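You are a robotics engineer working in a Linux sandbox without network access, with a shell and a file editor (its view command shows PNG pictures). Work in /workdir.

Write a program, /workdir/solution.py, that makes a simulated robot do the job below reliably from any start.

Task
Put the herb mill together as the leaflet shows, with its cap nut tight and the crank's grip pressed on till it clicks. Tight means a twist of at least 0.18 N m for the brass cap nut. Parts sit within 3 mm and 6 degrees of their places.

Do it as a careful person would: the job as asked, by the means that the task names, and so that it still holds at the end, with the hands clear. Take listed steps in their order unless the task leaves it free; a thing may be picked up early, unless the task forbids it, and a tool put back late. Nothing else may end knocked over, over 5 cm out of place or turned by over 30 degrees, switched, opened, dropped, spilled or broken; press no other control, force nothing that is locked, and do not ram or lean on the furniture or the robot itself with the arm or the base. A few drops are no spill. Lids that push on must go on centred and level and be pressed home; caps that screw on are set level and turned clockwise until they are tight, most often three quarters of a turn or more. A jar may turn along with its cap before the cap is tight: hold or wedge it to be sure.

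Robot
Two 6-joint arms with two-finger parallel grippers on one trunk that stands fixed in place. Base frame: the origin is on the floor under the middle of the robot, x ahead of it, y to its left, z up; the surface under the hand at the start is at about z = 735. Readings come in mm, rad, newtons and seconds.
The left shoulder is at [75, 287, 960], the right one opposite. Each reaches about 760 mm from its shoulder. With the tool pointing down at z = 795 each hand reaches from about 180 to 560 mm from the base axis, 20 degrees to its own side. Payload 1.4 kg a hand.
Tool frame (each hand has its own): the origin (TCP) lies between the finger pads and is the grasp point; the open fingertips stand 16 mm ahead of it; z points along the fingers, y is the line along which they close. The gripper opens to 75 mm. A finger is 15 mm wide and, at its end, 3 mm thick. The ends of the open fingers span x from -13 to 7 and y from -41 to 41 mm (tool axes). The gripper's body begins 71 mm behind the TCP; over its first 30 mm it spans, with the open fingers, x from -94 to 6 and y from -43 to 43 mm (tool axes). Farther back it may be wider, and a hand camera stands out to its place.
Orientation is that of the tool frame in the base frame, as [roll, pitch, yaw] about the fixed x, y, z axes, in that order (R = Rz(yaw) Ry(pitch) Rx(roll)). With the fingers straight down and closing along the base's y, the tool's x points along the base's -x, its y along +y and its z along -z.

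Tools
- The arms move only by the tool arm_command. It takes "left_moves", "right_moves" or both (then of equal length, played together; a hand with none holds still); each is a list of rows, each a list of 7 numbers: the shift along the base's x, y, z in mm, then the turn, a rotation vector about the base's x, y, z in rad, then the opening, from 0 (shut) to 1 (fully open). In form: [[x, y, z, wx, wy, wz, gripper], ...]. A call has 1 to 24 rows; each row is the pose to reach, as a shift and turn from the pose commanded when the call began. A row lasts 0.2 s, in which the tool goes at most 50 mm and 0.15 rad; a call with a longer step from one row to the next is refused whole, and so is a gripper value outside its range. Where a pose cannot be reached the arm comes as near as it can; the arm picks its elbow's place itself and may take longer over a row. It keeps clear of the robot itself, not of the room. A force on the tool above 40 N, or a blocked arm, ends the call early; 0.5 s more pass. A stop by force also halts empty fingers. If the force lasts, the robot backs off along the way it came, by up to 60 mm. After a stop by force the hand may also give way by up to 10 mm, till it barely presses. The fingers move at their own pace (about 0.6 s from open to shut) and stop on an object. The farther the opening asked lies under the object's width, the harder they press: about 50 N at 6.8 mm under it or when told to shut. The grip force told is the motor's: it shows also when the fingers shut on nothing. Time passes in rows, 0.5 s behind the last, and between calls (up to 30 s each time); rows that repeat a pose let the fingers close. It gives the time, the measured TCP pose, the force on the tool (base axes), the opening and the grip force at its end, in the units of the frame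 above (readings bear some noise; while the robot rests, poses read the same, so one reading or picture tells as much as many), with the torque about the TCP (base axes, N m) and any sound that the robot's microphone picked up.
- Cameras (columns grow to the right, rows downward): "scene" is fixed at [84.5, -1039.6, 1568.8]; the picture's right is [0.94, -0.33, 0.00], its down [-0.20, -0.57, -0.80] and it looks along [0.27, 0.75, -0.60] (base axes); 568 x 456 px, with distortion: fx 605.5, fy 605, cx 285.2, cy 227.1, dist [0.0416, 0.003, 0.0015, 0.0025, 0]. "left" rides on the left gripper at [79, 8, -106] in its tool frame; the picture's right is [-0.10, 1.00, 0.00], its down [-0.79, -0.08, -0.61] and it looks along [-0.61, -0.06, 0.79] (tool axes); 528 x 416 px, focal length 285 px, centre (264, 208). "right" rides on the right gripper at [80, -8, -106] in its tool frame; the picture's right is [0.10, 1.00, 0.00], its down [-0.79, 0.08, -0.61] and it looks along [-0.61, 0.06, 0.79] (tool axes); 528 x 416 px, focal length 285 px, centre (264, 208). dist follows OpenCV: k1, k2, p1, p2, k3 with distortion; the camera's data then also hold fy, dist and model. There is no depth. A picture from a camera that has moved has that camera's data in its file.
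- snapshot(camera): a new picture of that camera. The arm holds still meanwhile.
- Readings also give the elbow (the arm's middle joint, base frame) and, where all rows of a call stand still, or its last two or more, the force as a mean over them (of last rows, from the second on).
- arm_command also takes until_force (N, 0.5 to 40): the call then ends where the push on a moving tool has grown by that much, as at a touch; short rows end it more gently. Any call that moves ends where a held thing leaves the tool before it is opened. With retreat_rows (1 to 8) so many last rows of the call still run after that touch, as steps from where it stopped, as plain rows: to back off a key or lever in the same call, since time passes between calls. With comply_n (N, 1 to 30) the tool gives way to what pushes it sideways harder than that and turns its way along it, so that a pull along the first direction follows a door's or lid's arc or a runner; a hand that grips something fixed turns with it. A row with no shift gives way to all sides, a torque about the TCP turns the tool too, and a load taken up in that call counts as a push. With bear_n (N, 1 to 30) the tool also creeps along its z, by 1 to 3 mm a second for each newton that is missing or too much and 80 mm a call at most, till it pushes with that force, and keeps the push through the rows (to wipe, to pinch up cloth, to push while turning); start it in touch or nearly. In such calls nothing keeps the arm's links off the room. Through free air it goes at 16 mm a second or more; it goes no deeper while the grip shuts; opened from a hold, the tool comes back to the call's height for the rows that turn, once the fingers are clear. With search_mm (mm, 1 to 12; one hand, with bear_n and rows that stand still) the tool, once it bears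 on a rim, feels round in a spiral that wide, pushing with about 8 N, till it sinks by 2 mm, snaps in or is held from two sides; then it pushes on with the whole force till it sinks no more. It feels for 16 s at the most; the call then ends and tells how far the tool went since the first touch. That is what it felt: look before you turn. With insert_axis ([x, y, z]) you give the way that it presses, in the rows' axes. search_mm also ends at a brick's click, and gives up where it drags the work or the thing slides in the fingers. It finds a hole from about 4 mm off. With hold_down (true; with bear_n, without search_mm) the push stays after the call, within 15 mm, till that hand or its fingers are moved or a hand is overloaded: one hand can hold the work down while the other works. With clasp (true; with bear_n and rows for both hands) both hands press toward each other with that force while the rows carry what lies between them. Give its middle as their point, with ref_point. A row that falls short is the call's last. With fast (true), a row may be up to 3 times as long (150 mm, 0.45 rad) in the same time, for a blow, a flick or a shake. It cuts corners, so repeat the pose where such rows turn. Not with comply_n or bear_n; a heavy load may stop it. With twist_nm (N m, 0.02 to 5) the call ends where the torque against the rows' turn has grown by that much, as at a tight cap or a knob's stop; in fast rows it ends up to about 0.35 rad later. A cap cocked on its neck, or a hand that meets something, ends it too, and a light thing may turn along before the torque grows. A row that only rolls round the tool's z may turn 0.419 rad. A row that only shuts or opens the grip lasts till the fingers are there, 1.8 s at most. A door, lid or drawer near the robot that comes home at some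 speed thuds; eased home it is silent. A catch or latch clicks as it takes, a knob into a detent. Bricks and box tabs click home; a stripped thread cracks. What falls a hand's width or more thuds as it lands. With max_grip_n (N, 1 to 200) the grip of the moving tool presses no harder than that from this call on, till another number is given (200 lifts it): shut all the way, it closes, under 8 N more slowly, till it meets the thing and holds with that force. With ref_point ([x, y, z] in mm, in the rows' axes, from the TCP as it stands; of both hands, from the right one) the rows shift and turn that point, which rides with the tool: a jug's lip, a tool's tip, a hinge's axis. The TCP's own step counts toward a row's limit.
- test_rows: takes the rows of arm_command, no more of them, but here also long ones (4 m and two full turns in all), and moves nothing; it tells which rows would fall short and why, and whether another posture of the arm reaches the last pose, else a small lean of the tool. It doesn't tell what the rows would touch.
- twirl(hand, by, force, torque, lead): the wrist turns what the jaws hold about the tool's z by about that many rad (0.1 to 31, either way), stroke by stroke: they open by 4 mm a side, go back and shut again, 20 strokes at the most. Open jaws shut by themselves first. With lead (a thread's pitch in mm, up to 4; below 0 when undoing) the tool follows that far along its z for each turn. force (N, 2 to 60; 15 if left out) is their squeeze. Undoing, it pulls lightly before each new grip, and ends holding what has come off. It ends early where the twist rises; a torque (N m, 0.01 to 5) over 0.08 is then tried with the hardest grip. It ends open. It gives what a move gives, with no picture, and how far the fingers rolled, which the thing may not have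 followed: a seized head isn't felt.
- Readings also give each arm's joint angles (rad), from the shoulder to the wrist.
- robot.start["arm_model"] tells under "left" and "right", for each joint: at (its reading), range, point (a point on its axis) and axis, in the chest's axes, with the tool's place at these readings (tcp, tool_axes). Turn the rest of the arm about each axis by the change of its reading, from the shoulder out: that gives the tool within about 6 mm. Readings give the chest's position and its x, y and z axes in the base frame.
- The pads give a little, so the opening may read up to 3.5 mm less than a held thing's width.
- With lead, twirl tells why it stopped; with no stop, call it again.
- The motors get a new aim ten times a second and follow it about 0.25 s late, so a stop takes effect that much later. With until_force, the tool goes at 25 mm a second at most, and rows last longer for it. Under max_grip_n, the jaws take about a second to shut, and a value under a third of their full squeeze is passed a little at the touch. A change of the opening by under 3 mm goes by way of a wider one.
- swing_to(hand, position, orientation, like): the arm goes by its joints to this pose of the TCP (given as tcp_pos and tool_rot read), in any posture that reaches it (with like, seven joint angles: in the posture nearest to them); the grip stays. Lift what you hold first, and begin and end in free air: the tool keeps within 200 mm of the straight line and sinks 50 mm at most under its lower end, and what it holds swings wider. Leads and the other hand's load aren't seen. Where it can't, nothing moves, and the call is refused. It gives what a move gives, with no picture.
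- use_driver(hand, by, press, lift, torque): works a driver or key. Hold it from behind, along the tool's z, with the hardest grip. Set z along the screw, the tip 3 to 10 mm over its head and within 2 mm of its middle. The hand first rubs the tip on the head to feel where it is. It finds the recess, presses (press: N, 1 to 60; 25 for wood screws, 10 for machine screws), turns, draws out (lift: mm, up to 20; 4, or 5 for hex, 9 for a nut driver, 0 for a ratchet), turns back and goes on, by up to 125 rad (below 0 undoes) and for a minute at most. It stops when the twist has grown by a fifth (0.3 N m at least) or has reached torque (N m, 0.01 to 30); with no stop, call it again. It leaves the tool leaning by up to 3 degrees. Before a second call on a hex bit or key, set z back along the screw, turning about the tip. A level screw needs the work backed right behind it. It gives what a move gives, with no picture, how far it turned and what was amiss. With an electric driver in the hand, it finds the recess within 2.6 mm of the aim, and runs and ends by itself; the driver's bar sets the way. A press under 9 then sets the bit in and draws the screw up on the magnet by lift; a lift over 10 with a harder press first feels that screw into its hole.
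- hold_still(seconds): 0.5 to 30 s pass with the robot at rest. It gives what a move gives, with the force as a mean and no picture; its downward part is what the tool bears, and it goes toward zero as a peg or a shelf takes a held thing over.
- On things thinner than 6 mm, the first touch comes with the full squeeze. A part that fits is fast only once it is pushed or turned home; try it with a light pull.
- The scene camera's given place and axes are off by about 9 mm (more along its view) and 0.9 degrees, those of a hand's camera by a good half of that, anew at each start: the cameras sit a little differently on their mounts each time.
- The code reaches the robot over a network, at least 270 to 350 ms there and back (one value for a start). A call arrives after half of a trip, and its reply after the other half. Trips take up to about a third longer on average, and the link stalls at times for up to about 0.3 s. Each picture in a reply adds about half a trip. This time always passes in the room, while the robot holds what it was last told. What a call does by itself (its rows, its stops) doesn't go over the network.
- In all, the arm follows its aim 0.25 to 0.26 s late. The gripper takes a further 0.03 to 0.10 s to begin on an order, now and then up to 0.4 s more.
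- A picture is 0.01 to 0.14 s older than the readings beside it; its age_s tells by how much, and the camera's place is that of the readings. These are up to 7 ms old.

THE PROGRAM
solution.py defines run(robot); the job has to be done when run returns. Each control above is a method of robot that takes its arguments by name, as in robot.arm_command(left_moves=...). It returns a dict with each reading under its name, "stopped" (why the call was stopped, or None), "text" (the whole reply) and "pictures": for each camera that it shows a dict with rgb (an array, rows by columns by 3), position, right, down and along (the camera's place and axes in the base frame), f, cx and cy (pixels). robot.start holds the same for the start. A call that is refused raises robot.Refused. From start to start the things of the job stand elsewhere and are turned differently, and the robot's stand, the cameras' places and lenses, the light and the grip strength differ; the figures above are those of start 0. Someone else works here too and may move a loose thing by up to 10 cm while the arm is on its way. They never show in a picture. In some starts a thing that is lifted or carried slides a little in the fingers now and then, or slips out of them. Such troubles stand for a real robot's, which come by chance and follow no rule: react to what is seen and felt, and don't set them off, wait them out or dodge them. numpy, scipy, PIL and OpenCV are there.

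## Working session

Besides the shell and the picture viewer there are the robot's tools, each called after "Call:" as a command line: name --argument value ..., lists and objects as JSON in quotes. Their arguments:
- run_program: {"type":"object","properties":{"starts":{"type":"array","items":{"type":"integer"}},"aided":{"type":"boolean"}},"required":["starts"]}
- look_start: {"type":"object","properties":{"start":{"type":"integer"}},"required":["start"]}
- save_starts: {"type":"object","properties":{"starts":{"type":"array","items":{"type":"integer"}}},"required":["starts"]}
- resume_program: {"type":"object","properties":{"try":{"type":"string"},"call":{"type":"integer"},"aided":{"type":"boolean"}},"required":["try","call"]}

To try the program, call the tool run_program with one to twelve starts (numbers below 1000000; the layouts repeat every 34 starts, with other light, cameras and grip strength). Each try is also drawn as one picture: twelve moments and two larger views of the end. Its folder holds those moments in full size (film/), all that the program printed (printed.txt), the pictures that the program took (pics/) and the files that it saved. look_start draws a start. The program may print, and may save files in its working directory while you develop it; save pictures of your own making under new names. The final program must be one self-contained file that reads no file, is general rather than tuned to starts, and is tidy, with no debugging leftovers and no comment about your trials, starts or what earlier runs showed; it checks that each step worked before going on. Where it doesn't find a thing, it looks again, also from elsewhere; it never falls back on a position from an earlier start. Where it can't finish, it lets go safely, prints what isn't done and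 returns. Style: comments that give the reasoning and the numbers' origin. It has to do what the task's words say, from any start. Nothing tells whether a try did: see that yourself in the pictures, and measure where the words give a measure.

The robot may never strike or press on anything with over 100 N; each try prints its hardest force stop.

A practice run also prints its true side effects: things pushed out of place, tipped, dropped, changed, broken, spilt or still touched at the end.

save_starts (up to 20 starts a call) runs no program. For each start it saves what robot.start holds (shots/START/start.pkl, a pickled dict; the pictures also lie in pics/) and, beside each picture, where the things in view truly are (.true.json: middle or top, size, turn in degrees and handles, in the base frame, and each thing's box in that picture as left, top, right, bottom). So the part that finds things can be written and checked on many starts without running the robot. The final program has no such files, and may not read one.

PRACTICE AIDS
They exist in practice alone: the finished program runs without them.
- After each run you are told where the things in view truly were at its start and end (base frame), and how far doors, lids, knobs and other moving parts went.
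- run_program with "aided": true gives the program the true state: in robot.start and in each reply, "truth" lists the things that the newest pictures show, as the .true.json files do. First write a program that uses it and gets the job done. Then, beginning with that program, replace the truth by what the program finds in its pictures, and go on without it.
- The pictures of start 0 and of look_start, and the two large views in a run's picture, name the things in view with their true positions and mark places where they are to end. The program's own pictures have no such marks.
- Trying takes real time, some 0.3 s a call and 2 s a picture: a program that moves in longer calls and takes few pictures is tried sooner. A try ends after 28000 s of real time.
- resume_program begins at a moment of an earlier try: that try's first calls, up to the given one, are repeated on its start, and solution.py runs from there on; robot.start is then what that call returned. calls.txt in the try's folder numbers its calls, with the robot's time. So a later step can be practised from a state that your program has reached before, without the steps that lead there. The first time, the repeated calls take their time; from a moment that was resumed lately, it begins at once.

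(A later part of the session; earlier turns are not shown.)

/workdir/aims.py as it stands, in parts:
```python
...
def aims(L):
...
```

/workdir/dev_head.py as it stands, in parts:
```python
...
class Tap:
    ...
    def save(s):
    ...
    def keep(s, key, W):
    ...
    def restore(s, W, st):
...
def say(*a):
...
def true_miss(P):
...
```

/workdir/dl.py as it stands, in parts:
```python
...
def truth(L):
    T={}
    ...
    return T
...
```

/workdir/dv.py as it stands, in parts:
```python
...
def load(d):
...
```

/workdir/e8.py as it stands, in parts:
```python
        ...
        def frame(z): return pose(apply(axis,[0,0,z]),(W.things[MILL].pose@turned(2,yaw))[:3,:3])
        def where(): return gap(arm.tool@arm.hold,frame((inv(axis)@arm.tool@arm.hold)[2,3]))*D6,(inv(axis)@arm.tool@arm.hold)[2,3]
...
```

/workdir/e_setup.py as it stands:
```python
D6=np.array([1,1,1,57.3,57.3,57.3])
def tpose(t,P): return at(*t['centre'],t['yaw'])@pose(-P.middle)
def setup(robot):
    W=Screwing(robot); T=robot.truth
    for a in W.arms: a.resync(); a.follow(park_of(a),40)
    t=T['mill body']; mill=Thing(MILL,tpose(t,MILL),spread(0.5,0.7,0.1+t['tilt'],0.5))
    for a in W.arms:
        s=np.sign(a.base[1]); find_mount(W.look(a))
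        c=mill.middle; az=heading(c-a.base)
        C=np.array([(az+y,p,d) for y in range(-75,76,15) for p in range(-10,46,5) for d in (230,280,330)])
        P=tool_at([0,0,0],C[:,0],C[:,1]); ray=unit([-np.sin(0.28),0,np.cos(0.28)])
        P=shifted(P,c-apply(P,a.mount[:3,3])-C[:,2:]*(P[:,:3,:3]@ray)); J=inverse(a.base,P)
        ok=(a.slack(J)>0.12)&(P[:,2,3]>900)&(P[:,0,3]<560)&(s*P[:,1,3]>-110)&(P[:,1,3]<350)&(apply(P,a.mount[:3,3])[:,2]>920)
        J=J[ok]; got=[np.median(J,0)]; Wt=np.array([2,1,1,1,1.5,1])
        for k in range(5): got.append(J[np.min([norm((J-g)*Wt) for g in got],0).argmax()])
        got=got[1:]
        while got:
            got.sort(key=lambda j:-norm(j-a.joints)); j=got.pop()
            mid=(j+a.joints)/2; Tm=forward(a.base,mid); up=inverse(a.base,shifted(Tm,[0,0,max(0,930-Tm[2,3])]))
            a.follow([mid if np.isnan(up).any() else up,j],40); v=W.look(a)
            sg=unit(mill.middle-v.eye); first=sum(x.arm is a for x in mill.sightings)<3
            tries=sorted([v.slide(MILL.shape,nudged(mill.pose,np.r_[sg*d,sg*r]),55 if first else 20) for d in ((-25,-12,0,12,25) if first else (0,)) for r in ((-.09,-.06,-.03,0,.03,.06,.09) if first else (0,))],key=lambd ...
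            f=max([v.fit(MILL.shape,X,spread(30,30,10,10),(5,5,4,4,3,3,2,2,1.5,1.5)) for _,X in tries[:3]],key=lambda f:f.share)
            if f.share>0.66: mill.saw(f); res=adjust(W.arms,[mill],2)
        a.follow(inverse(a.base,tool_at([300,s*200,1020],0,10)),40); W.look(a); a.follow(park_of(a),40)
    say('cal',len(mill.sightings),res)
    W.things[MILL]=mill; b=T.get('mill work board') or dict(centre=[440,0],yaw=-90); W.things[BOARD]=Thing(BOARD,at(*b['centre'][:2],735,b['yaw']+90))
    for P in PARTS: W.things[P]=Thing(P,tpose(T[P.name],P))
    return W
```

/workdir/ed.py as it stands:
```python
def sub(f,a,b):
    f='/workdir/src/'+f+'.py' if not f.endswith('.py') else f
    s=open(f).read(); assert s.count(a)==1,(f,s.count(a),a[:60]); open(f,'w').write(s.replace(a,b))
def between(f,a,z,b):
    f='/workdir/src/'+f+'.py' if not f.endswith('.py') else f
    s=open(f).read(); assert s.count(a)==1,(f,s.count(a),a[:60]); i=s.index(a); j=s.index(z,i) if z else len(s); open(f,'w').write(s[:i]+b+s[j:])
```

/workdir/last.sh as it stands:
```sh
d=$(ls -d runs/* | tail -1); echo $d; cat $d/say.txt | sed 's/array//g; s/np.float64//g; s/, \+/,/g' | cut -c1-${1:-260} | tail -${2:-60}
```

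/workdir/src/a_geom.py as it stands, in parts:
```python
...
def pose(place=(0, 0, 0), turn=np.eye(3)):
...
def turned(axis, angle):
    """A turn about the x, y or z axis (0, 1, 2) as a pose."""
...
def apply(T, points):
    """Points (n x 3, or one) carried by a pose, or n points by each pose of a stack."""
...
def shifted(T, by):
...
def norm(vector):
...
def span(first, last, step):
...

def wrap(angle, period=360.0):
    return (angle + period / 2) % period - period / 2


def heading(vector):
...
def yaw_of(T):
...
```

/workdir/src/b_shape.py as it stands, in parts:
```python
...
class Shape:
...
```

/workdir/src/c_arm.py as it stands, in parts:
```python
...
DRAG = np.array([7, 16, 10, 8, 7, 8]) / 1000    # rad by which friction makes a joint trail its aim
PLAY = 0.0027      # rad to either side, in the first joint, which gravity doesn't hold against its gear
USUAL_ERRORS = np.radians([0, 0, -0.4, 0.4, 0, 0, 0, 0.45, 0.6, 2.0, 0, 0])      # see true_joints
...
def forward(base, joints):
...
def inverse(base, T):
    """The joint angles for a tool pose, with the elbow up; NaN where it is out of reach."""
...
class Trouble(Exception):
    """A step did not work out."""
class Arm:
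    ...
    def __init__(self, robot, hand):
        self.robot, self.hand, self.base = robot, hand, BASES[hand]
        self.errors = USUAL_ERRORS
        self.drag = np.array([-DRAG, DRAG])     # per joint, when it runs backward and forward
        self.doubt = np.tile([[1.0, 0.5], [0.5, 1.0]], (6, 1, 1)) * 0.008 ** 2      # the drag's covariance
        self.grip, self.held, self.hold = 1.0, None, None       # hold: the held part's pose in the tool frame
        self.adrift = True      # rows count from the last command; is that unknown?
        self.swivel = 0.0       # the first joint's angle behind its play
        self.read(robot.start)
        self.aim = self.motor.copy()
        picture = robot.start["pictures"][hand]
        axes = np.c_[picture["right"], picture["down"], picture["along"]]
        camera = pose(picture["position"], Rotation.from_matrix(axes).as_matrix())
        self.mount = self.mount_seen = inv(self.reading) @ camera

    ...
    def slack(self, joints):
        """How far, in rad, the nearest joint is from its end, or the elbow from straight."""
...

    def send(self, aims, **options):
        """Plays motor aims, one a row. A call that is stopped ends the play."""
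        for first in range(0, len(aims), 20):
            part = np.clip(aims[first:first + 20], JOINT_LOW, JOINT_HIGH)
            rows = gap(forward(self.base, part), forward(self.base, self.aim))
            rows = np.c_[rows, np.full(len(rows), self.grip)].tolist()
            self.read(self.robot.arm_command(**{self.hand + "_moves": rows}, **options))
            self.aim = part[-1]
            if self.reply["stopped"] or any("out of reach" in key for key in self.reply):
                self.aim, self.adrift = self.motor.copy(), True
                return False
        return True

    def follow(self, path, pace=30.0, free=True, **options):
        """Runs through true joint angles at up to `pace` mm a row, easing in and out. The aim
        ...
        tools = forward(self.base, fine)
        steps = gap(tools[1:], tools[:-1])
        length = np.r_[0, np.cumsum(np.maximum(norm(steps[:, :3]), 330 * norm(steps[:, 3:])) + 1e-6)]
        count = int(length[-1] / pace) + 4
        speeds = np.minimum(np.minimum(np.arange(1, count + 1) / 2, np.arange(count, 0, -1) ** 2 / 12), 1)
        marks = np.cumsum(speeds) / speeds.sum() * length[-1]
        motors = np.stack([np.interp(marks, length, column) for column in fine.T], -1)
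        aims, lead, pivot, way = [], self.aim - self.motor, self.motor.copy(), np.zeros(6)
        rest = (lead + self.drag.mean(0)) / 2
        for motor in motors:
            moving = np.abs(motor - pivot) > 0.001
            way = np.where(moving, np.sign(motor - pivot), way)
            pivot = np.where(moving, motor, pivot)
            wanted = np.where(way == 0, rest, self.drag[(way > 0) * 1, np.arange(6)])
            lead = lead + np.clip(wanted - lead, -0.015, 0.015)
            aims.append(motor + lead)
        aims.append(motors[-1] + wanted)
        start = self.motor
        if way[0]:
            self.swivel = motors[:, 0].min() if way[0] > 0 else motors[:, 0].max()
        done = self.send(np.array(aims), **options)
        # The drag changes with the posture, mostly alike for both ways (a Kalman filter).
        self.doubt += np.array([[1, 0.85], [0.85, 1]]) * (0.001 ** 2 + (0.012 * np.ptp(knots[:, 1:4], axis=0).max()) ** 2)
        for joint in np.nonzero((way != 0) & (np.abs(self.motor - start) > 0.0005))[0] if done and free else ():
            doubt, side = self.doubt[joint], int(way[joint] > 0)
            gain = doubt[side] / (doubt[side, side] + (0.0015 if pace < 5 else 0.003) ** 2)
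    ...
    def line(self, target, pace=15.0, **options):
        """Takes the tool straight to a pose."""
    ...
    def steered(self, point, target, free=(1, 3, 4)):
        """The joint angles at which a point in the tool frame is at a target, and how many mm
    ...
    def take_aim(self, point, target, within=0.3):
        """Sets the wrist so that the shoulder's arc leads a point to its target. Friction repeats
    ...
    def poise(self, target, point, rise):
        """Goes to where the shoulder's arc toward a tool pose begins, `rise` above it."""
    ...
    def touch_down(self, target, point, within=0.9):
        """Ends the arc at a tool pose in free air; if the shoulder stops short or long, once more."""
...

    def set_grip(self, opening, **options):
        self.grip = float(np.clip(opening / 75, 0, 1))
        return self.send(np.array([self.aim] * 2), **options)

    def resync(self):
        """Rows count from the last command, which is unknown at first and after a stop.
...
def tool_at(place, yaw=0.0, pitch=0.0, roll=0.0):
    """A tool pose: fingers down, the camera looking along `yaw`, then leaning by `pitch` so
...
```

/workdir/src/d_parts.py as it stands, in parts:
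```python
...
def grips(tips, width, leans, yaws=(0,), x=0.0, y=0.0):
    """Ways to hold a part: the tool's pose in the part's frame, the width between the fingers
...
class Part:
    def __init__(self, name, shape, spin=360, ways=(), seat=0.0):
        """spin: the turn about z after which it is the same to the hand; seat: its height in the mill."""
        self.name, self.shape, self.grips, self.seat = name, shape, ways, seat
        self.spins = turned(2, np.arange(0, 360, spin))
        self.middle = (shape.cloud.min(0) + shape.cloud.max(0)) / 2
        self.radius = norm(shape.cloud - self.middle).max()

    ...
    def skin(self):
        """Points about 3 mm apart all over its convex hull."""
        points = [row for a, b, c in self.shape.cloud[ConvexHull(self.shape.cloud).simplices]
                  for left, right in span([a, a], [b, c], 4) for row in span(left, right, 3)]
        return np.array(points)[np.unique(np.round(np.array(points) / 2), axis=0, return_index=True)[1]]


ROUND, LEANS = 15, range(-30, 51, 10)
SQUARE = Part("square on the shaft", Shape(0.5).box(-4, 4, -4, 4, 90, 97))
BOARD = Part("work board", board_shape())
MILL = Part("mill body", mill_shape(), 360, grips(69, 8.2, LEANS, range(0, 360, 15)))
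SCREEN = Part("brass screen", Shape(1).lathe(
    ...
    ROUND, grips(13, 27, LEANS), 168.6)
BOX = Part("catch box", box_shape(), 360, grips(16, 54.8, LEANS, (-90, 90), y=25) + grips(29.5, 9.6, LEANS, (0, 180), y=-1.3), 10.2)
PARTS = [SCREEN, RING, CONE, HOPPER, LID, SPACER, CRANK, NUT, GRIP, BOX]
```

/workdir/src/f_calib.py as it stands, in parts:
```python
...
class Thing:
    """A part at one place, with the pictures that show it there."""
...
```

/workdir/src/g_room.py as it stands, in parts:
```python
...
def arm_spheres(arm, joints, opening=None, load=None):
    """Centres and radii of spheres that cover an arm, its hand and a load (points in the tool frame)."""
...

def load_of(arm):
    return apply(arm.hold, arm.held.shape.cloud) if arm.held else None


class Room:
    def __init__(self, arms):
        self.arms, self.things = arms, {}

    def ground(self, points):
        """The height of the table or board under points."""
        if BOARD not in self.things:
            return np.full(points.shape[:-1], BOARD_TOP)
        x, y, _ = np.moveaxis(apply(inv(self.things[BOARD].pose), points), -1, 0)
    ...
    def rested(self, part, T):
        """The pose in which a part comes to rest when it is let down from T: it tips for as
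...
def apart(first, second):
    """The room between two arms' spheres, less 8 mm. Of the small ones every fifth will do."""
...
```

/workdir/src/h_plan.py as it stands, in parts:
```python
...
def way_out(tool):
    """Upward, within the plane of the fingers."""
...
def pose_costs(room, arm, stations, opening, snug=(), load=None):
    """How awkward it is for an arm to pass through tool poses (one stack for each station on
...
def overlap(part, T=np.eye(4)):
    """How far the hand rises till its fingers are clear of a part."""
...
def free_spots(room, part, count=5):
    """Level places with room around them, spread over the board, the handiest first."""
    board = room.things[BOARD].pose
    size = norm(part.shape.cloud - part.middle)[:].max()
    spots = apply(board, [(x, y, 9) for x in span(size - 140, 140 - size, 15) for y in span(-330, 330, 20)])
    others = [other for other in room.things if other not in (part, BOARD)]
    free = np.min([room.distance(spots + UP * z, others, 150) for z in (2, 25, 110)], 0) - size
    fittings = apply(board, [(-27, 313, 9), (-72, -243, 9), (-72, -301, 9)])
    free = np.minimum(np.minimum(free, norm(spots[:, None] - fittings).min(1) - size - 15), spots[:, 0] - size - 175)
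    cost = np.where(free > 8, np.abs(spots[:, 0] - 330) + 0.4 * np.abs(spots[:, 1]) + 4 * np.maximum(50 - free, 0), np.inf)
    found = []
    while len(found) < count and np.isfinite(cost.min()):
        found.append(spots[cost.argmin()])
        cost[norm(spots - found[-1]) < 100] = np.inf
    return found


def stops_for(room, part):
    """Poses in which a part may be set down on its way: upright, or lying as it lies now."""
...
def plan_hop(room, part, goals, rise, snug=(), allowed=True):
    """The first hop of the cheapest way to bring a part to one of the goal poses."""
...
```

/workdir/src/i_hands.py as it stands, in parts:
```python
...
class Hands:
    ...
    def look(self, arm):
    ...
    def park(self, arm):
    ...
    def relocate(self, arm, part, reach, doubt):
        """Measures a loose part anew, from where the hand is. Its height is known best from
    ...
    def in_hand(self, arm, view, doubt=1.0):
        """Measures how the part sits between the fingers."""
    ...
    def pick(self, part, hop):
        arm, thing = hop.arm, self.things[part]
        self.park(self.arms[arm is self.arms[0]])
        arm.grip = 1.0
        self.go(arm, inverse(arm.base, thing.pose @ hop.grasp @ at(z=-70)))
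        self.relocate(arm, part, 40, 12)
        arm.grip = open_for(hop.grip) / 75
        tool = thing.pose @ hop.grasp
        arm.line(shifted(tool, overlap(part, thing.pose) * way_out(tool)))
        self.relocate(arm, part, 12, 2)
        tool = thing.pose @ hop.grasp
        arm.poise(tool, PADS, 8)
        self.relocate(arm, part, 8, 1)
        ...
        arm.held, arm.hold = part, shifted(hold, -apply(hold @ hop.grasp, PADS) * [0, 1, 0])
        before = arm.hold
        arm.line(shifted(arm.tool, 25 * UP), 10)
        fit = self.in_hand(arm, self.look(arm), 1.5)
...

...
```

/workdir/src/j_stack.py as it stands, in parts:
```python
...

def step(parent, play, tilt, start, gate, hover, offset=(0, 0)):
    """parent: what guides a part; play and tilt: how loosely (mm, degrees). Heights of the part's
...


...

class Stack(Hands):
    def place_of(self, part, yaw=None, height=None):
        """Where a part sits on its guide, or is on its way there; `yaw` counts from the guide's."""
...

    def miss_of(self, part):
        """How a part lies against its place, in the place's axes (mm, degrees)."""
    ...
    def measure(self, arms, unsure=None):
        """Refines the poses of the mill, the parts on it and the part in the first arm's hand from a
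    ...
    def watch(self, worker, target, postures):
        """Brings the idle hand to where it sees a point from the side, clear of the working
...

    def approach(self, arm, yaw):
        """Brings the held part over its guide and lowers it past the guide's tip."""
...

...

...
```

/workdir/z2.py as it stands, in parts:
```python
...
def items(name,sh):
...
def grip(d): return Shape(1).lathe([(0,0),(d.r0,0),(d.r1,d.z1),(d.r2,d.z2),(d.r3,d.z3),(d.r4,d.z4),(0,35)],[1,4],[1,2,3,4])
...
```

```bash
cd /workdir; export OPENBLAS_NUM_THREADS=1; python3 - <<'E'
from ed import *
sub('c_arm',"PLAY = 0.0027","STIFFNESS = np.array([80, 80, 80, 10, 10, 10]) * 1000      # N mm a radian, from each joint's lag under a load\nPLAY = 0.0027")
sub('c_arm',"        self.adrift = True      #","        self.load = 0.0         # N that the aims allow for\n        self.adrift = True      #")
sub('c_arm',"    def send(self, aims, **options):",'''    def bearing(self, motor):
        """How far the aims must lead for the soft joints to bear the load."""
        heights = forward(self.base, motor + 1e-5 * np.eye(7, 6))[:, 2, 3]
        return self.load * (heights[:6] - heights[6]) / 1e-5 / STIFFNESS

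    def send(self, aims, **options):''')
sub('c_arm',"rest = (lead + self.drag.mean(0)) / 2","rest = (lead - self.borne + self.drag.mean(0)) / 2")
sub('c_arm',"            wanted = np.where(way == 0, rest, self.drag[(way > 0) * 1, np.arange(6)])\n","            self.borne = self.bearing(motor)\n            wanted = np.where(way == 0, rest, self.drag[(way > 0) * 1, np.arange(6)]) + self.borne\n")
sub('c_arm',"        self.load = 0.0         # N that the aims allow for\n","        self.load, self.borne = 0.0, np.zeros(6)        # N that the aims allow for, and their lead for it\n")
sub('c_arm',"        aims.append(motors[-1] + wanted)\n","        aims += list(motors[-1] + span(lead, wanted + 1e-6, 0.03)[1:])\n")
sub('c_arm',"    def set_grip(self, opening, **options):",'''    def ease(self):
        """Stops pressing on whatever the tool touches."""
        self.borne = self.bearing(self.motor)
        return self.send(span(self.aim, self.motor + self.drag.mean(0) + self.borne, 0.02)[1:])

    def set_grip(self, opening, **options):''')

sub('d_parts',"def __init__(self, name, shape, spin=360, ways=(), seat=0.0):","def __init__(self, name, shape, spin=360, ways=(), seat=0.0, weight=0.0):")
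sub('d_parts','''seat: its height in the mill."""
        self.name, self.shape, self.grips, self.seat = name, shape, ways, seat''','''seat: its height in
        the mill; weight: in N, where the arm feels it."""
        self.name, self.shape, self.grips, self.seat, self.weight = name, shape, ways, seat, weight''')
sub('d_parts','''SQUARE = Part("square on the shaft", Shape(0.5).box(-4, 4, -4, 4, 90, 97))\n''','')
sub('d_parts',"grips(69, 8.2, LEANS, range(0, 360, 15)))","grips(67, 8.2, LEANS, range(0, 360, 15)), weight=10)")
sub('d_parts',"grips(16, 54.8, LEANS, (-90, 90), y=25) + grips(29.5, 9.6, LEANS, (0, 180), y=-1.3), 10.2)","grips(18, 54.8, LEANS, (-90, 90), y=28) + grips(27, 9.6, LEANS, (0, 180), y=-1.3), 10.2)")
sub('d_parts','''        return np.array(points)[np.unique(np.round(np.array(points) / 2), axis=0, return_index=True)[1]]
''','''        return thinned(np.array(points), 2)
''')
sub('a_geom',"def wrap(angle",'''def thinned(points, spacing):
    return points[np.unique(np.round(points / spacing), axis=0, return_index=True)[1]]


def wrap(angle''')
between('g_room',"def load_of(arm):","class Room",'''def load_of(arm):
    """Points all over the held part, in the tool frame. Under a heavy one the arm sags unevenly."""
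    if arm.held:
        points = thinned(arm.held.skin, arm.held.radius / 5)
        return apply(arm.hold, np.vstack([points, points - arm.load * UP]) if arm.load else points)


''')
sub('g_room',"        self.arms, self.things = arms, {}\n","        self.arms, self.things = arms, {}\n        self.reserved = None        # where the mill is to stand\n")
sub('h_plan',"    cost = np.where(free > 8,","    if room.reserved is not None and part is not MILL:\n        free = np.minimum(free, norm(spots - room.reserved[:3, 3]) - size - 110)\n    cost = np.where(free > 8,")
sub('h_plan',"size = norm(part.shape.cloud - part.middle)[:].max()","size = min(part.radius, 85)")
between('i_hands',"        before = arm.hold\n",None,'''        before, lifted = arm.hold, shifted(arm.tool, (25 + part.weight) * UP)
        arm.load = part.weight
        arm.line(lifted, 6 if arm.load else 10, free=not arm.load)
        if arm.load:
            say("lifted", gap(lifted, arm.tool) * D6, arm.force, (arm.aim - arm.motor - arm.drag.mean(0)) * 1000, arm.borne * 1000)
        fit = self.in_hand(arm, self.look(arm), 1.5)
        say("in hand", fit.share, gap(arm.hold, before) * [1, 1, 1, 57, 57, 57])

    def let_go(self, arm, rise):
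        part = arm.held
        self.things[part].pose = arm.tool @ arm.hold
        arm.load = 0.0
        arm.ease()
        arm.set_grip(min(75, arm.opening + 12))
        arm.held = None
        arm.line(shifted(arm.tool, rise * way_out(arm.tool)), 10, free=False)

    def set_down(self, arm, T):
        part = arm.held
        self.go(arm, inverse(arm.base, shifted(T, (25 + part.weight) * UP) @ inv(arm.hold)))
        say("over", gap(T, arm.tool @ arm.hold) * [1, 1, 1, 57, 57, 57], arm.force)
        self.in_hand(arm, self.look(arm))
        arm.line(shifted(T, (12 + part.weight) * UP) @ inv(arm.hold), 6)
        arm.line(shifted(T, -7 * UP) @ inv(arm.hold), 3, free=False)
        say("set down", gap(T, arm.tool @ arm.hold) * [1, 1, 1, 57, 57, 57], arm.force)
        self.let_go(arm, overlap(part, T))
        self.things[part] = Thing(part, self.room.rested(part, self.things[part].pose))

    def fetch(self, part, goals, rise, allowed=True):
        """Takes a part in a hold that suits one of the goal poses, setting it down on the way
        as often as that needs. Gives the arm and that pose."""
        for _ in range(6):
            self.find(part)
            hop = plan_hop(self.room, part, goals, rise, self.mounted, allowed)
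            say("==", part.name, hop.arm.hand, "lean", hop.grip.lean, "final", hop.final, hop.cost, hop.to[:3, 3])
            self.pick(part, hop)
            off = gap(hop.arm.hold @ hop.grasp @ pose(PADS), pose(PADS))
            if hop.final and norm(off[:3]) < 4 and norm(off[3:]) < np.radians(6):
                return hop.arm, hop.to
            self.set_down(hop.arm, at(*free_spots(self.room, part)[0], yaw_of(hop.to)) if hop.final else hop.to)
        raise Trouble(f"the {part.name} does not sit well in the fingers")


''')

between('j_stack',"def step(parent","class Stack",'''def step(parent, play, tilt, gate, hover, floor=None, offset=(0, 0)):
    """parent: what guides a part; play and tilt: how loosely (mm, degrees). Heights of the part's
    underside in the mill: where it meets its guide, where it is brought to, and where it
    comes to rest at first, if that isn't its seat."""
    return SimpleNamespace(parent=parent, play=play, tilt=tilt, gate=gate, hover=hover, floor=floor, offset=offset)


STEPS = {SCREEN: step(MILL, 0.3, 0.5, 83.6, 98), RING: step(MILL, 0.3, 0.5, 73.6, 95),
         CONE: step(MILL, 0.4, 1.0, 83.6, 102), HOPPER: step(RING, 0.5, 0.7, 91.2, 195),
         LID: step(CONE, 0.25, 1.0, 161.6, 196), SPACER: step(CONE, 0.35, 1.5, 161.6, 196),
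         CRANK: step(CONE, 1.0, 8.0, 168.6, 196), NUT: step(CONE, 0.5, 2.0, 182.6, 197, 177.5),
         GRIP: step(CRANK, 0.5, 2.0, 187, 202, offset=(PIN, 0)), BOX: step(MILL, 0.8, 1.0, 11, 32, offset=(0, -49.6))}


''')
between('j_stack',"    def approach(self",None,'''    def height_of(self, arm):
        """Of the held part's underside, in the mill."""
        return (inv(self.place_of(arm.held, 0, 0)) @ arm.tool @ arm.hold)[2, 3]

    def approach(self, arm, goal):
        """Brings the held part over its guide, and the other hand to watch. goal: the part's pose
        at a height. Gives the arms whose cameras are of use."""
        part, how = arm.held, STEPS[arm.held]
        self.go(arm, inverse(arm.base, goal(how.hover) @ inv(arm.hold)))
        lowest = inverse(arm.base, goal(part.seat) @ inv(arm.hold))
        arms = self.watch(arm, goal(how.gate + 10)[:3, 3], [arm.joints, lowest])
        self.measure(arms)
        return arms

    def line_up(self, arms, goal, gate, nose=np.zeros(3)):
        """Sets the wrist so that the shoulder's arc will lead the held part's nose through the gate."""
        arm = arms[0]
        arm.poise(goal(gate) @ inv(arm.hold), apply(arm.hold, nose), 7)
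        for _ in range(4):
            shares = self.measure(arms)
            point, target = apply(arm.hold, nose), apply(goal(gate), nose)
            joints, rates = arm.steered(point, target)
            say("aim", self.miss_of(arm.held), (joints - arm.joints)[3:5] * rates[3:5], {p.name[-4:]: int(100 * s) for p, s in shares.items()}, true_miss(arm.held))
            if norm((joints - arm.joints)[3:5] * rates[3:5]) < 0.55:
                break
            if apply(arm.tool, point)[2] < target[2] + 3:
                arm.dip(point, target[2] + 7)
            arm.take_aim(point, target)
        return point, target

    def thread(self, arms, goal):
        """Lowers the held part to where it comes to rest. It goes in steps of 13 mm, so that the soft
        arm presses with under 10 N where it hangs; there it is lifted and aimed anew."""
        arm = arms[0]
        part, how = arm.held, STEPS[arm.held]
        floor, gate = how.floor or part.seat, how.gate
        if how.hover - gate > 25:
            arm.line(goal(gate + 16) @ inv(arm.hold), 5)
        for _ in range(5):
            point, target = self.line_up(arms, goal, gate)
            arm.dip(point, target[2] - 5, free=False)
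            height = np.inf
            while self.height_of(arm) < height - 4:
                height = self.height_of(arm)
                arm.line(goal(max(height - 13, floor - 7)) @ inv(arm.hold), 3, free=False)
            self.measure(arms)
            gate = self.height_of(arm)
            say("pressed", self.miss_of(part), arm.force, true_miss(part))
            if abs(gate - floor) < 3 and norm(self.miss_of(part)[:2]) < 3:
                return
            gate = np.clip(gate, floor + 3, how.gate)
            arm.line(goal(gate + 10) @ inv(arm.hold), 4, free=False)
        raise Trouble(f"the {part.name} does not go down to its seat")

    def is_seated(self, arms, part):
        shares = self.measure(arms, part)
        miss = self.miss_of(part)
        say("seated?", part.name, miss, shares.get(part, 0), true_miss(part))
        return shares.get(part, 0) > 0.55 and norm(miss[:2]) < 3 and abs(miss[2]) < 3 + STEPS[part].tilt / 3 and norm(miss[3:5]) < 3 + 2 * STEPS[part].tilt

    def bring(self, part, allowed=True):
        """Fetches a part. Gives the arm, and the part's pose over its seat at a height."""
        how = STEPS[part]
        arm, T = self.fetch(part, [self.place_of(part, 0)], how.hover - part.seat, allowed)
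        yaw = yaw_of(inv(self.things[how.parent].pose) @ T)
        return arm, lambda height: self.place_of(part, yaw, height)

    def leave(self, arms):
        part = arms[0].held
        self.let_go(arms[0], overlap(part))
        self.mounted.append(part)
        if not self.is_seated(arms, part):
            raise Trouble(f"the {part.name} does not sit in its place")

    def put_on(self, part):
        arm, goal = self.bring(part)
        arms = self.approach(arm, goal)
        self.thread(arms, goal)
        self.leave(arms)


''')
E
cat > src/k_nut.py <<'E'
# ---------------------------------------------------------------------------
# The last steps: crank, nut, grip and box.
# ---------------------------------------------------------------------------

class Fitter(Stack):
    def on_shaft(self, arm, grasp, yaws, height):
        """Joint angles for a grasp on the shaft's top; yaws count from the mill's."""
        mill = self.things[MILL].pose
        top = apply(self.things[CONE].pose, (NUT.seat - CONE.seat) * UP)
        axis = shifted(mill, (top - apply(mill, NUT.seat * UP)) * [1, 1, 0])
        return inverse(arm.base, axis @ at(z=height + 0 * np.asarray(yaws), yaw=yaws) @ grasp)

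    def square_up(self):
        arm = self.arms[0]
        self.park(self.arms[1])
        grasp, yaws = tool_at((0, 0, 16.3)), np.arange(0, 360, 90)
        yaw = yaws[np.nanargmin(np.abs(self.on_shaft(arm, grasp, yaws, 164)[:, 5]))]
        arm.grip = 28 / 75
        self.go(arm, self.on_shaft(arm, grasp, yaw, 195))
        self.measure([arm])
        target = forward(arm.base, self.on_shaft(arm, grasp, yaw, 164))
        arm.poise(target, PADS, 9)
        self.measure([arm])
        arm.touch_down(forward(arm.base, self.on_shaft(arm, grasp, yaw, 164)), PADS)
        for turn in (0, 15, 30, 45, -15, -30):
            if turn:
                arm.follow(self.on_shaft(arm, grasp, span(now, yaw + turn, 8)[1:], 164), 20)
            now = yaw + turn
            self.look(arm); a = true_miss(CONE)
            arm.set_grip(0, max_grip_n=200)
            self.look(arm)
            say("probe", yaw_of(inv(self.things[MILL].pose) @ arm.tool @ inv(grasp)), arm.opening, a, true_miss(CONE))
            arm.set_grip(28)
        arm.line(shifted(arm.tool, 30 * UP), 10)
        self.look(arm)
        T = self.things[CONE].pose
        self.things[CONE].pose = T @ turned(2, wrap(TAP.truth["cone burr"]["yaw"] - yaw_of(self.things[MILL].pose), 90) + yaw_of(self.things[MILL].pose) - yaw_of(T))

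    def put_crank(self):
        self.square_up()
        arm, goal = self.bring(CRANK)
        arms = self.approach(arm, goal)
        self.thread(arms, goal)
        off = yaw_of(inv(self.things[MILL].pose) @ self.things[CRANK].pose)
        arm.follow(self.on_shaft(arm, inv(arm.hold), span(off, 0.01, 8)[1:], CRANK.seat), 12, free=False)
        self.things[CONE].pose = self.things[CONE].pose @ turned(2, -off)
        self.leave(arms)

    def plan_strokes(self, worker, grasp):
        """The other hand's pose with its fingers to both sides of the crank's end, and the yaws
        between which the nut's hand can then turn."""
        holder = self.arms[worker is self.arms[0]]
        yaws = np.arange(0, 360, 10)
        postures = self.on_shaft(worker, grasp, yaws, NUT.seat + 4)
        free = (worker.slack(postures) > 0.05) & (worker.slack(self.on_shaft(worker, grasp, yaws, STEPS[NUT].hover)) > 0.02)
        # The lower corner of the fingertips lies beside the crank as it droops.
        cages = self.place_of(CRANK) @ tool_at((45, 0, -8.5), 180, np.arange(60, 91, 5)) @ at(-5.1, 0, -16.3)
        best = (4, None)
        for cage in cages[holder.slack(inverse(holder.base, np.array([cages, cages @ at(z=-45)]))).min(0) > 0.04]:
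            clear = free.copy()
            clear[free] = apart(arm_spheres(worker, postures[free], 40), arm_spheres(holder, inverse(holder.base, cage), 36)) > 5
            runs = np.cumprod([np.roll(clear, -n) for n in range(15)], 0).sum(0) - 1
            scores = runs - np.abs(np.nan_to_num(postures[(np.arange(36) + runs // 2) % 36, 5])) / 4
            last = scores.argmax()
            best = max(best, (scores[last], (cage, yaws[last] + 10 * runs[last], yaws[last])), key=lambda found: found[0])
        if best[1] is None:
            raise Trouble("no hand can hold the crank while the nut is turned")
        return best[1]

    def put_nut(self):
        allowed = np.array([[[k == 0 and grip.lean == 0 for grip in NUT.grips]] for k in range(2)])
        worker, _ = self.bring(NUT, allowed)
        grasp = next(grip.tool for grip in NUT.grips if grip.lean == 0)
        _, first, last = self.plan_strokes(worker, grasp)
        yaw = first - yaw_of(worker.hold @ grasp) * 0 + yaw_of(inv(self.things[CONE].pose) @ self.things[MILL].pose)
        worker.hold = worker.hold @ turned(2, -yaw_of(grasp @ worker.hold))

        def goal(height):
            return self.place_of(NUT, yaw, height)
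        self.thread(self.approach(worker, goal), goal)
        TAP.keep("nut on", self)
        self.tighten(worker, grasp, first, last)

    def tighten(self, worker, grasp, first, last):
        holder = self.arms[worker is self.arms[0]]
        cage = self.plan_strokes(worker, grasp)[0]
        holder.grip = 36 / 75
        worker.ease()
        self.go(holder, inverse(holder.base, cage @ at(z=-45)))
        holder.line(cage @ at(z=-5), 8)
        holder.line(cage, 4)
        worker.held = None
        self.mounted.append(NUT)
        height, stalls = STEPS[NUT].floor, 0
        for count in range(45):
            holder.set_grip(0, max_grip_n=200)
            worker.set_grip(0, max_grip_n=200)
            done = worker.follow(self.on_shaft(worker, grasp, span(first, last, 8)[1:], height - 0.5), 48, free=False, twist_nm=0.3)
            now = last + (yaw_of(inv(self.things[MILL].pose) @ worker.tool @ inv(grasp)) - last + 20) % 360 - 20
            self.look(worker)
            say("stroke", count, int(first - now), worker.reply[worker.hand + "_moment"][2], worker.opening, holder.opening, true_miss(NUT), true_miss(CRANK))
            TAP.keep(f"stroke {count}", self)
            worker.set_grip(40)
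            holder.set_grip(36)
            if worker.adrift:
                worker.resync()
            stalls = stalls + 1 if first - now < 35 else 0
            if stalls == 2:
                break
            height = max(NUT.seat, height - (first - now) / 360 * 1.25)
            worker.follow(self.on_shaft(worker, grasp, span(now, first, 8)[1:], height), 48)
            self.measure([worker], NUT)
            say("   back", self.miss_of(NUT), self.miss_of(CRANK), gap(forward(worker.base, self.on_shaft(worker, grasp, first, height)), worker.tool)[:3])
        worker.line(shifted(worker.tool, 30 * UP), 10)
        holder.line(holder.tool @ at(z=-45), 10)
        if not self.is_seated([worker], NUT):
            raise Trouble("the cap nut does not go down")

    def put_grip(self):
        arm, goal = self.bring(GRIP)
        arms = self.approach(arm, goal)
        self.thread(arms, goal)
        for depth in (12, 20, 28):
            arm.line(goal(GRIP.seat - depth) @ inv(arm.hold), 3, free=False)
            say("press", depth, arm.force, true_miss(GRIP))
            if any("snap" in f"{key}{value}" for key, value in arm.reply.items() if key == "heard"):
                break
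        self.leave(arms)

    def put_box(self):
        def goal(height, out=86):
            return self.place_of(BOX, 0, height) @ at(y=-out)
        arm, _ = self.fetch(BOX, [goal(BOX.seat, 55)], 25, np.arange(2)[:, None, None] == 0)
        arms = self.approach(arm, goal)
        point, target = self.line_up(arms, goal, STEPS[BOX].gate, np.array([0, 82, 0]))
        arm.dip(point, target[2], free=False)
        self.measure(arms); say("before", self.miss_of(BOX), true_miss(BOX))
        arm.line(goal(BOX.seat + 0.5, 70) @ inv(arm.hold), 2, free=False)
        self.measure(arms); say("entered", self.miss_of(BOX), true_miss(BOX))
        arm.line(goal(BOX.seat + 0.5, 55) @ inv(arm.hold), 3, free=False)
        self.let_go(arm, 35)
        TAP.keep("box in", self)
        self.push_box(arm)

    def push_box(self, arm):
        yaw, lean, roll = np.array(list(itertools.product(range(0, 181, 30), range(0, 51, 10), range(-40, 41, 10)))).T
        tips = tool_at((0, -28, 20), yaw, lean, roll) @ at(1.7, 0, -16.3)
        box, kept = self.things[BOX], self.things[BOX].pose
        box.pose = self.place_of(BOX, 0)
        cost = pose_costs(self.room, arm, [box.pose @ at(y=-70) @ tips, box.pose @ tips], 0, self.mounted + [BOX]) + (lean + np.abs(roll)) / 40
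        box.pose, tip = kept, tips[cost.argmin()]
        say("push", cost.min(), yaw[cost.argmin()], lean[cost.argmin()], roll[cost.argmin()])
        arm.grip = 0
        self.go(arm, inverse(arm.base, self.place_of(BOX, 0) @ at(y=-70) @ tip))
        for over in (4, 8):
            arm.line(self.place_of(BOX, 0) @ at(y=3 + over) @ tip, 4, free=False)
            self.look(arm); say("pushed", arm.force, true_miss(BOX), TAP.truth["mill body"]["centre"])
            arm.line(self.place_of(BOX, 0) @ at(y=-15) @ tip, 6)
        self.mounted.append(BOX)
        box.pose = self.place_of(BOX, 0)
        arm.grip = 1.0
        self.go(arm, inverse(arm.base, shifted(self.place_of(BOX, 0) @ at(y=-60) @ tip, 60 * UP)))
        self.is_seated([arm], BOX)


E
cat > src/m_job.py <<'E'
# ---------------------------------------------------------------------------
# The job.
# ---------------------------------------------------------------------------

class Job(Fitter):
    def crowd(self, T):
        """The loose parts within 30 mm of the mill's base if it stood at T."""
        return [part for part in PARTS if part not in self.mounted
                and np.abs(apply(inv(T) @ self.things[part].pose, part.shape.cloud)[:, :2]).max(1).min() < 100]

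    def choose_station(self):
        """Where the mill is put together. Within 395 mm of its base the left hand can turn the nut
        with its fingers down. Turned by -160 degrees, the mill has its opening toward that
        hand, and its crank toward the right one."""
        places = at(*np.array(list(itertools.product(range(335, 461, 10), range(0, 221, 10)))).T, BOARD_TOP, -160)
        reach = norm((places[:, :3, 3] - BASES["left"])[:, :2])
        base = np.array(list(itertools.product(span(-80, 80, 8), span(-80, 80, 8), [0])))
        lane = np.array(list(itertools.product(span(-45, 45, 8), span(-200, -80, 8), [0])))
        level = self.room.ground(apply(places, 0.6 * base)).min(1) == BOARD_TOP
        level &= self.room.ground(apply(places, np.vstack([base, lane]))).max(1) == BOARD_TOP
        cost = np.abs(reach - 370) / 15 + np.maximum(reach - 395, 0) + np.abs(places[:, 1, 3] - 90) / 40
        return places[np.where(level, cost + [3 * len(self.crowd(T)) for T in places], np.inf).argmin()]

    def move(self, part, goals):
        self.set_down(*self.fetch(part, goals, overlap(part)))

    def place_mill(self):
        station = self.room.reserved = self.choose_station()
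        say("station", station[:3, 3], [p.name for p in self.crowd(station)])
        for part in self.crowd(station):
            self.move(part, stops_for(self.room, part))
        self.move(MILL, [station])
        arm = self.arms[0]
        self.park(self.arms[1])
        arm.grip = 1.0
        self.go(arm, inverse(arm.base, tool_at(station[:3, 3] + 170 * UP, heading(station[:3, 3] - arm.base))))
        self.relocate(arm, MILL, 45, 15)
        say("mill", self.things[MILL].pose[:3, 3], yaw_of(self.things[MILL].pose), TAP.truth["mill body"])
        self.mounted = [MILL]


E
cat e_setup.py > e16.py; sed -i 's/W=Screwing(robot)/W=Job(robot)/' e16.py e_setup.py; cat >> e16.py <<'E'
def aided_find(self,part):
    t=TAP.truth[part.name]; T=tpose(t,part)
    if t['tilt']>60:
        raise Trouble('lying')
    if t['tilt']>1 or norm((apply(self.things[part].pose,part.middle)-t['centre'])[:2])>6: self.things[part]=Thing(part,self.room.rested(part,T))
Hands.find=aided_find
def run(robot):
    robot=Tap(robot)
    try:
        if STATE: W=Job(robot); robot.restore(W,STATE)
        else: W=setup(robot); W.mounted=[]
        if MILL not in W.mounted: robot.keep('cal',W); W.place_mill()
        for part in PARTS:
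            if part in W.mounted: continue
            robot.keep(part.name,W)
            {CRANK:W.put_crank,NUT:W.put_nut,GRIP:W.put_grip,BOX:W.put_box}.get(part,lambda:W.put_on(part))()
        for a in W.arms: W.park(a)
    except Exception: print(traceback.format_exc()[-300:])
    robot.save()
E
python3 mk.py e16.py; python3 -m pyflakes solution.py 2>/dev/null | head
```

```text
(no output)
```

Call:
run_program --starts '[0,21]' --aided true

```text
start 0: the program ran to its end; ended at 212 s after 98 calls; force stops 0; side effects: mill screen is still touched; picture: runs/034_start0/film.png
truly, at the start (base frame, mm): mill body middle [507.0, -101.0, 785.0], turned -160.0 degrees; brass screen middle [413.0, 41.0, 751.0], turned -24.0 degrees; ring burr middle [534.0, 104.0, 756.0], turned 50.0 degrees; cone burr middle [194.0, 78.0, 790.0], turned 3.0 degrees; red hopper middle [259.0, 294.0, 769.0], turned -44.0 degrees; hopper lid middle [542.0, -257.0, 753.0], turned 173.0 degrees; white spacer middle [331.0, -44.0, 751.0], turned 172.0 degrees; crank middle [206.0, -70.0, 754.0], turned 106.0 degrees; catch box middle [418.0, -307.0, 763.0], turned 161.0 degrees; brass cap nut middle [232.0, -379.0, 754.0], turned -122.0 degrees; crank grip middle [203.0, -295.0, 753.0], turned 56.0 degrees; mill work board middle [368.0, -54.0, 745.0], turned -90.0 degrees
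truly, at the end (base frame, mm): mill body middle [336.0, 71.0, 786.0], turned -159.0 degrees; brass screen middle [335.0, 71.0, 844.0], turned -145.0 degrees; ring burr middle [534.0, 104.0, 756.0], turned 50.0 degrees; cone burr middle [194.0, 78.0, 790.0], turned 3.0 degrees; red hopper middle [259.0, 294.0, 769.0], turned -44.0 degrees; hopper lid middle [542.0, -257.0, 753.0], turned 173.0 degrees; white spacer middle [331.0, -44.0, 751.0], turned 172.0 degrees; crank middle [206.0, -70.0, 754.0], turned 106.0 degrees; catch box middle [418.0, -307.0, 763.0], turned 161.0 degrees; brass cap nut middle [232.0, -379.0, 754.0], turned -122.0 degrees; crank grip middle [203.0, -295.0, 753.0], turned 56.0 degrees; mill work board middle [368.0, -54.0, 745.0], turned -90.0 degrees; mill leaflet middle [761.0, -32.0, 868.0], turned -85.0 degrees
truly, parts that move: door lever turns from 0 (shut) to 40 (open) degrees: -0 at the start, -0 to -0 on the way, -0 at the end
atch(arm, goal(how.gate + 10)[:3, 3], [arm.joints, lowest])
  File "solution.py", line 1377, in watch
    self.go(arm, joints[k])
    ~~~~~~~^^^^^^^^^^^^^^^^
  File "solution.py", line 1157, in go
    raise Trouble("the arm was stopped on its way")
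<run_path>.Trouble: the arm was stopped on its way

start 21: the program ran to its end; ended at 755 s after 350 calls; force stops 0; side effects: none; picture: runs/034_start21/film.png
truly, at the start (base frame, mm): mill body middle [414.0, -121.0, 786.0], turned -5.0 degrees; brass screen middle [285.0, 280.0, 751.0], turned -94.0 degrees; ring burr middle [279.0, 59.0, 759.0], turned 160.0 degrees; cone burr middle [251.0, -42.0, 799.0], turned -48.0 degrees; red hopper middle [475.0, 62.0, 769.0], turned -25.0 degrees; hopper lid middle [424.0, -266.0, 756.0], turned -90.0 degrees; white spacer middle [472.0, 202.0, 751.0], turned 47.0 degrees; crank middle [306.0, -362.0, 757.0], turned -11.0 degrees; catch box middle [248.0, -247.0, 763.0], turned -162.0 degrees; brass cap nut middle [327.0, -464.0, 754.0], turned -45.0 degrees; crank grip middle [535.0, -299.0, 753.0], turned 156.0 degrees; mill work board middle [349.0, -96.0, 745.0], turned -90.0 degrees
truly, at the end (base frame, mm): mill body middle [410.0, 157.0, 786.0], turned -164.0 degrees; ring burr middle [410.0, 157.0, 820.0], turned -165.0 degrees; cone burr middle [410.0, 158.0, 871.0], turned -179.0 degrees; red hopper middle [410.0, 158.0, 848.0], turned -24.0 degrees; hopper lid middle [400.0, -317.0, 756.0], turned -90.0 degrees; crank middle [306.0, -362.0, 757.0], turned -11.0 degrees; catch box middle [248.0, -247.0, 763.0], turned -162.0 degrees; brass cap nut middle [327.0, -464.0, 754.0], turned -45.0 degrees; crank grip middle [535.0, -299.0, 753.0], turned 156.0 degrees; mill work board middle [349.0, -96.0, 745.0], turned -90.0 degrees; mill leaflet middle [740.0, -195.0, 868.0], turned -73.0 degrees; door lever middle [-61.0, 572.0, 1021.0], turned to -0.0 degrees (shut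 0.0, open 40.0)
truly, parts that move: door lever turns from 0 (shut) to 40 (open) degrees: -0 at the start, -0 to -0 on the way, -0 at the end
)
    ~~~~~~~~~^^^^^^^^^^^
  File "solution.py", line 1203, in pick
    self.relocate(arm, part, 40, 12)
    ~~~~~~~~~~~~~^^^^^^^^^^^^^^^^^^^
  File "solution.py", line 1186, in relocate
    raise Trouble(f"the {part.name} is not where it was")
<run_path>.Trouble: the hopper lid is not where it was
```

```bash
cd /workdir; for d in $(ls -d runs/* | tail -2); do echo $d; sed 's/array//g; s/np.float64//g; s/, \+/,/g' $d/say.txt | cut -c1-200 | tail -40; done
```

```text
runs/034_start0
[33] cal 9 [2.3 2.9 1.7 1.4 2.2 1.8 1.1 2.5 2.3]
[33] station [345.  80. 744.] ['brass screen']
[33] == brass screen right lean 0 final True 0.00 [ 330.7 -144.   744. ]
[50] before closing [-0.3  0.5 -0.2 -0.5  0.  -0. ]
[51] closed 15.70 17.60 50.10
[53] in hand 0.6765136 [-0.1 -0.2 -0.3 -0.2  1.5  0.1]
[55] over [ -0.2   0.7 -23.    0.3   0.    0.1] [-0.7 -0.6  1. ]
[58] set down [-0.1 -0.1 -0.1 -0.2  0.  -0.2] [1.2 0.6 6.8]
[61] == mill body right lean 20 final True 2.00 [345.  80. 744.]
[70] before closing [ 0.4  0.2  0.8 -0.1  0.9 -0.7]
[71] closed 7.70 8.20 49.30
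[72] lifted [ 6.8  3.9 18.6  1.2 -2.1  0. ] [ -0.6  -0.5 -16.6] [  -0.7 -101.8  -63.2  -24.5   11.2   -1.4] [  0.  -58.7 -35.4 -34.6  13.4  -1. ]
[73] in hand 0.70041597 [ 3.6  0.6  0.4 -0.9  2.6 -0.7]
[74] over [  5.7   1.1 -21.6   0.7  -1.7   0. ] [  3.6   5.4 -14.6]
[77] set down [ 3.5  7.4 -3.4  1.2 -0.7  0.1] [-0.6 -0.6 -2.7]
[83] mill [338.8  72.1 744.6] -159.12 {'name': 'mill body','centre': [336.0,71.0,786.0],'size': [140.0,140.0,84.0],'yaw': -159.0,'tilt': 0,'foot_top_z': [744.0,828.0]}
[83] == brass screen right lean 10 final True 1.00 [339.7  72.  802.4]
[93] before closing [ 0.2  0.2 -0.3 -0.1 -0.7 -0.1]
[94] closed 16.20 17.60 50.30
[96] in hand 0.6997507 [-0.1 -0.7  1.1  0.5  0.2 -0.1]
[98]   !! arm_command None ['left hand out of reach,approached as far as the arm can: row 17 (row 17: the arm would meet the other arm; short by 18.0 mm and 0.122 rad)']
runs/034_start21
[118] in hand 0.81861573 [-0.2 -0.4  0.   0.1  0.5 -0. ]
[126] aim [-0.5  2.6 31.4  1.4  0.  -0. ] [0.7 0.2] {'body': 86,'reen': 86} ('TRUE',([-1.9,0.6,31. ]),45.0,1)
[133] aim [-0.2  1.7 31.4  1.1 -0.1  0. ] [-0.2 -0.1] {'body': 88,'reen': 86} ('TRUE',([-1. ,0.3,31. ]),44.0,1)
[139] pressed [-0.7  0.4  1.3 -0.5  0.1  0. ] [ 1.4 -0.1  6.2] ('TRUE',([0.,0.,0.]),45.0,1)
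[144] seated? brass screen [ 0.2  0.5  0.3 -0.5 -0.9  0. ] 0.79105645 ('TRUE',([0.,0.,0.]),45.0,0)
[144] == ring burr left lean 0 final True 0.00 [412.9 152.4 804.9]
[157] before closing [-0.2 -0.9  0.6  0.3 -0.1  0.2]
[158] closed 54.80 55.60 60.00
[160] in hand 0.81264794 [-0.3 -0.3  0.2  0.  -0.1 -0. ]
[167] aim [-1.5  0.5 20.2  0.4  0.6  0. ] [-1.2  0.5] {'body': 83,'reen': 65,'burr': 87} ('TRUE',([-1. ,0.3,19.8]),-1.0,1)
[172] aim [-2.5  2.  18.2  0.9  0.8  0. ] [ 1.2 -0.2] {'body': 88,'reen': 73,'burr': 88} ('TRUE',([-1.6,1.5,18.8]),-1.0,1)
[178] aim [-1.3  0.7 18.6  0.6  0.6 -0. ] [-0.7  0.1] {'body': 82,'reen': 76,'burr': 87} ('TRUE',([-1. ,0.3,18.8]),-1.0,1)
[181] aim [-2.   1.3 18.7  0.7  0.9 -0. ] [0.2 0.1] {'body': 83,'reen': 81,'burr': 90} ('TRUE',([-1.9,0.6,18.8]),-1.0,1)
[186] pressed [-0.8  0.4 -0.9  0.2 -0.1 -0. ] [ 3.4 -1.3  4.4] ('TRUE',([ 0. ,0. ,-0.2]),-1.0,0)
[191] seated? ring burr [-0.6  0.5 -0.2  0.4 -0.2 -0. ] 0.8944844 ('TRUE',([ 0. ,0. ,-0.2]),-1.0,0)
[191] == cone burr left lean 0 final True 0.00 [411.9 151.3 815.4]
[205] before closing [ 0.1  0.5 -0.9 -0.   0.6 -0.1]
[206] closed 11.10 12 60.20
[208] in hand 0.68944 [ 0.2 -0.5 -1.5 -0.  -0.7 -0. ]
[217] aim [-2.9  2.5 17.1  0.4  0.7 -0. ] [ 1.9 -0.9] {'body': 83,'reen': 83,'burr': 73} ('TRUE',([-1.6,1.5,15.7]),-16.0,1)
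[226] aim [-3.2 -2.6 15.3 -0.4  0.7  0. ] [0.6 3.8] {'body': 84,'reen': 87,'burr': 76} ('TRUE',([-1. ,0.3,15.7]),-16.0,1)
[231] aim [ 1.4  2.2 17.   0.6 -0.9 -0. ] [-2.1 -2.8] {'body': 83,'burr': 82} ('TRUE',([ 0.6,1.9,15.7]),-16.0,2)
[241] aim [-4.7 -0.7 15.7  0.  -0.2 -0. ] [2.7 2.9] {'body': 82,'reen': 76,'burr': 78} ('TRUE',([-2.3,2.7,15.7]),-16.0,1)
[247] pressed [ 2.5  2.9 14.5  0.6 -0.2  0. ] [ 4.1 -2.1  5.1] ('TRUE',([ 2.5,1.4,12.7]),-15.0,1)
[251] aim [-1.1  4.4 19.4  1.3  0.3  0. ] [ 0.3 -3.5] {'body': 83,'reen': 81,'burr': 72} ('TRUE',([ 0.6,1.9,17.7]),-15.0,1)
[262] aim [-1.5  0.9 19.   0.2  0.4 -0. ] [-0.7 -0.1] {'body': 84,'reen': 68,'burr': 71} ('TRUE',([-1. ,0.3,17.7]),-15.0,1)
[265] aim [-2.7  2.  19.1  0.2  0.7 -0. ] [ 0.8 -0.5] {'body': 84,'reen': 44,'burr': 71} ('TRUE',([-0.7,1.2,17.7]),-15.0,1)
[276] aim [-2.4  0.3 19.  -0.3  0.8 -0. ] [-0.2  0.8] {'body': 83,'burr': 70} ('TRUE',([-1. ,0.3,17.7]),-15.0,1)
[285] pressed [ 0.7  1.2  1.4  0.  -0.2  0. ] [ 1.4 -2.1  7.3] ('TRUE',([ 0.7,-1.2,-0.3]),-15.0,0)
[290] seated? cone burr [-0.2 -0.4  2.   0.1  0.1  0. ] 0.8155216 ('TRUE',([-0.3,-1. ,-0.3]),-15.0,0)
[290] == red hopper left lean 20 final True 2.00 [413.9 153.8 822.2]
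[305] before closing [-0.6 -0.  -0.7  0.5  0.1 -0.3]
[306] closed 2.80 2.50 60.20
[308] in hand 0.7828262 [-2.  -1.1 -0.2  0.8 -0.1 -1.2]
[318] aim [ 1.8  1.8 21.1  0.6 -0.8 -0. ] [-0.6  1.3] {'body': 84,'burr': 90,'pper': 81} ('TRUE',([-2.2,-0.4,21. ]),139.0,1)
[329] aim [ 1.9  0.1 21.6  0.  -0.8  0. ] [-1.  -0.4] {'body': 88,'burr': 87,'pper': 83} ('TRUE',([-1.9,0.6,22. ]),139.0,1)
[337] aim [ 2.9  0.7 22.1  0.1 -1.1 -0. ] [ 0.  -0.1] {'body': 87,'burr': 89,'pper': 82} ('TRUE',([-2.9,0.8,22. ]),139.0,1)
[342] pressed [ 0.4  0.5  0.8 -0.7  0.2 -0. ] [2.  1.4 6.3] ('TRUE',([-0.3,-1. ,1. ]),140.0,1)
[347] seated? red hopper [-0.4  0.3  0.4 -0.2 -0.6 -0. ] 0.83061224 ('TRUE',([-0.3,-1. ,-0. ]),140.0,0)
[347] == hopper lid right lean 40 final True 4.00 [412.3 151.7 866.1]
```

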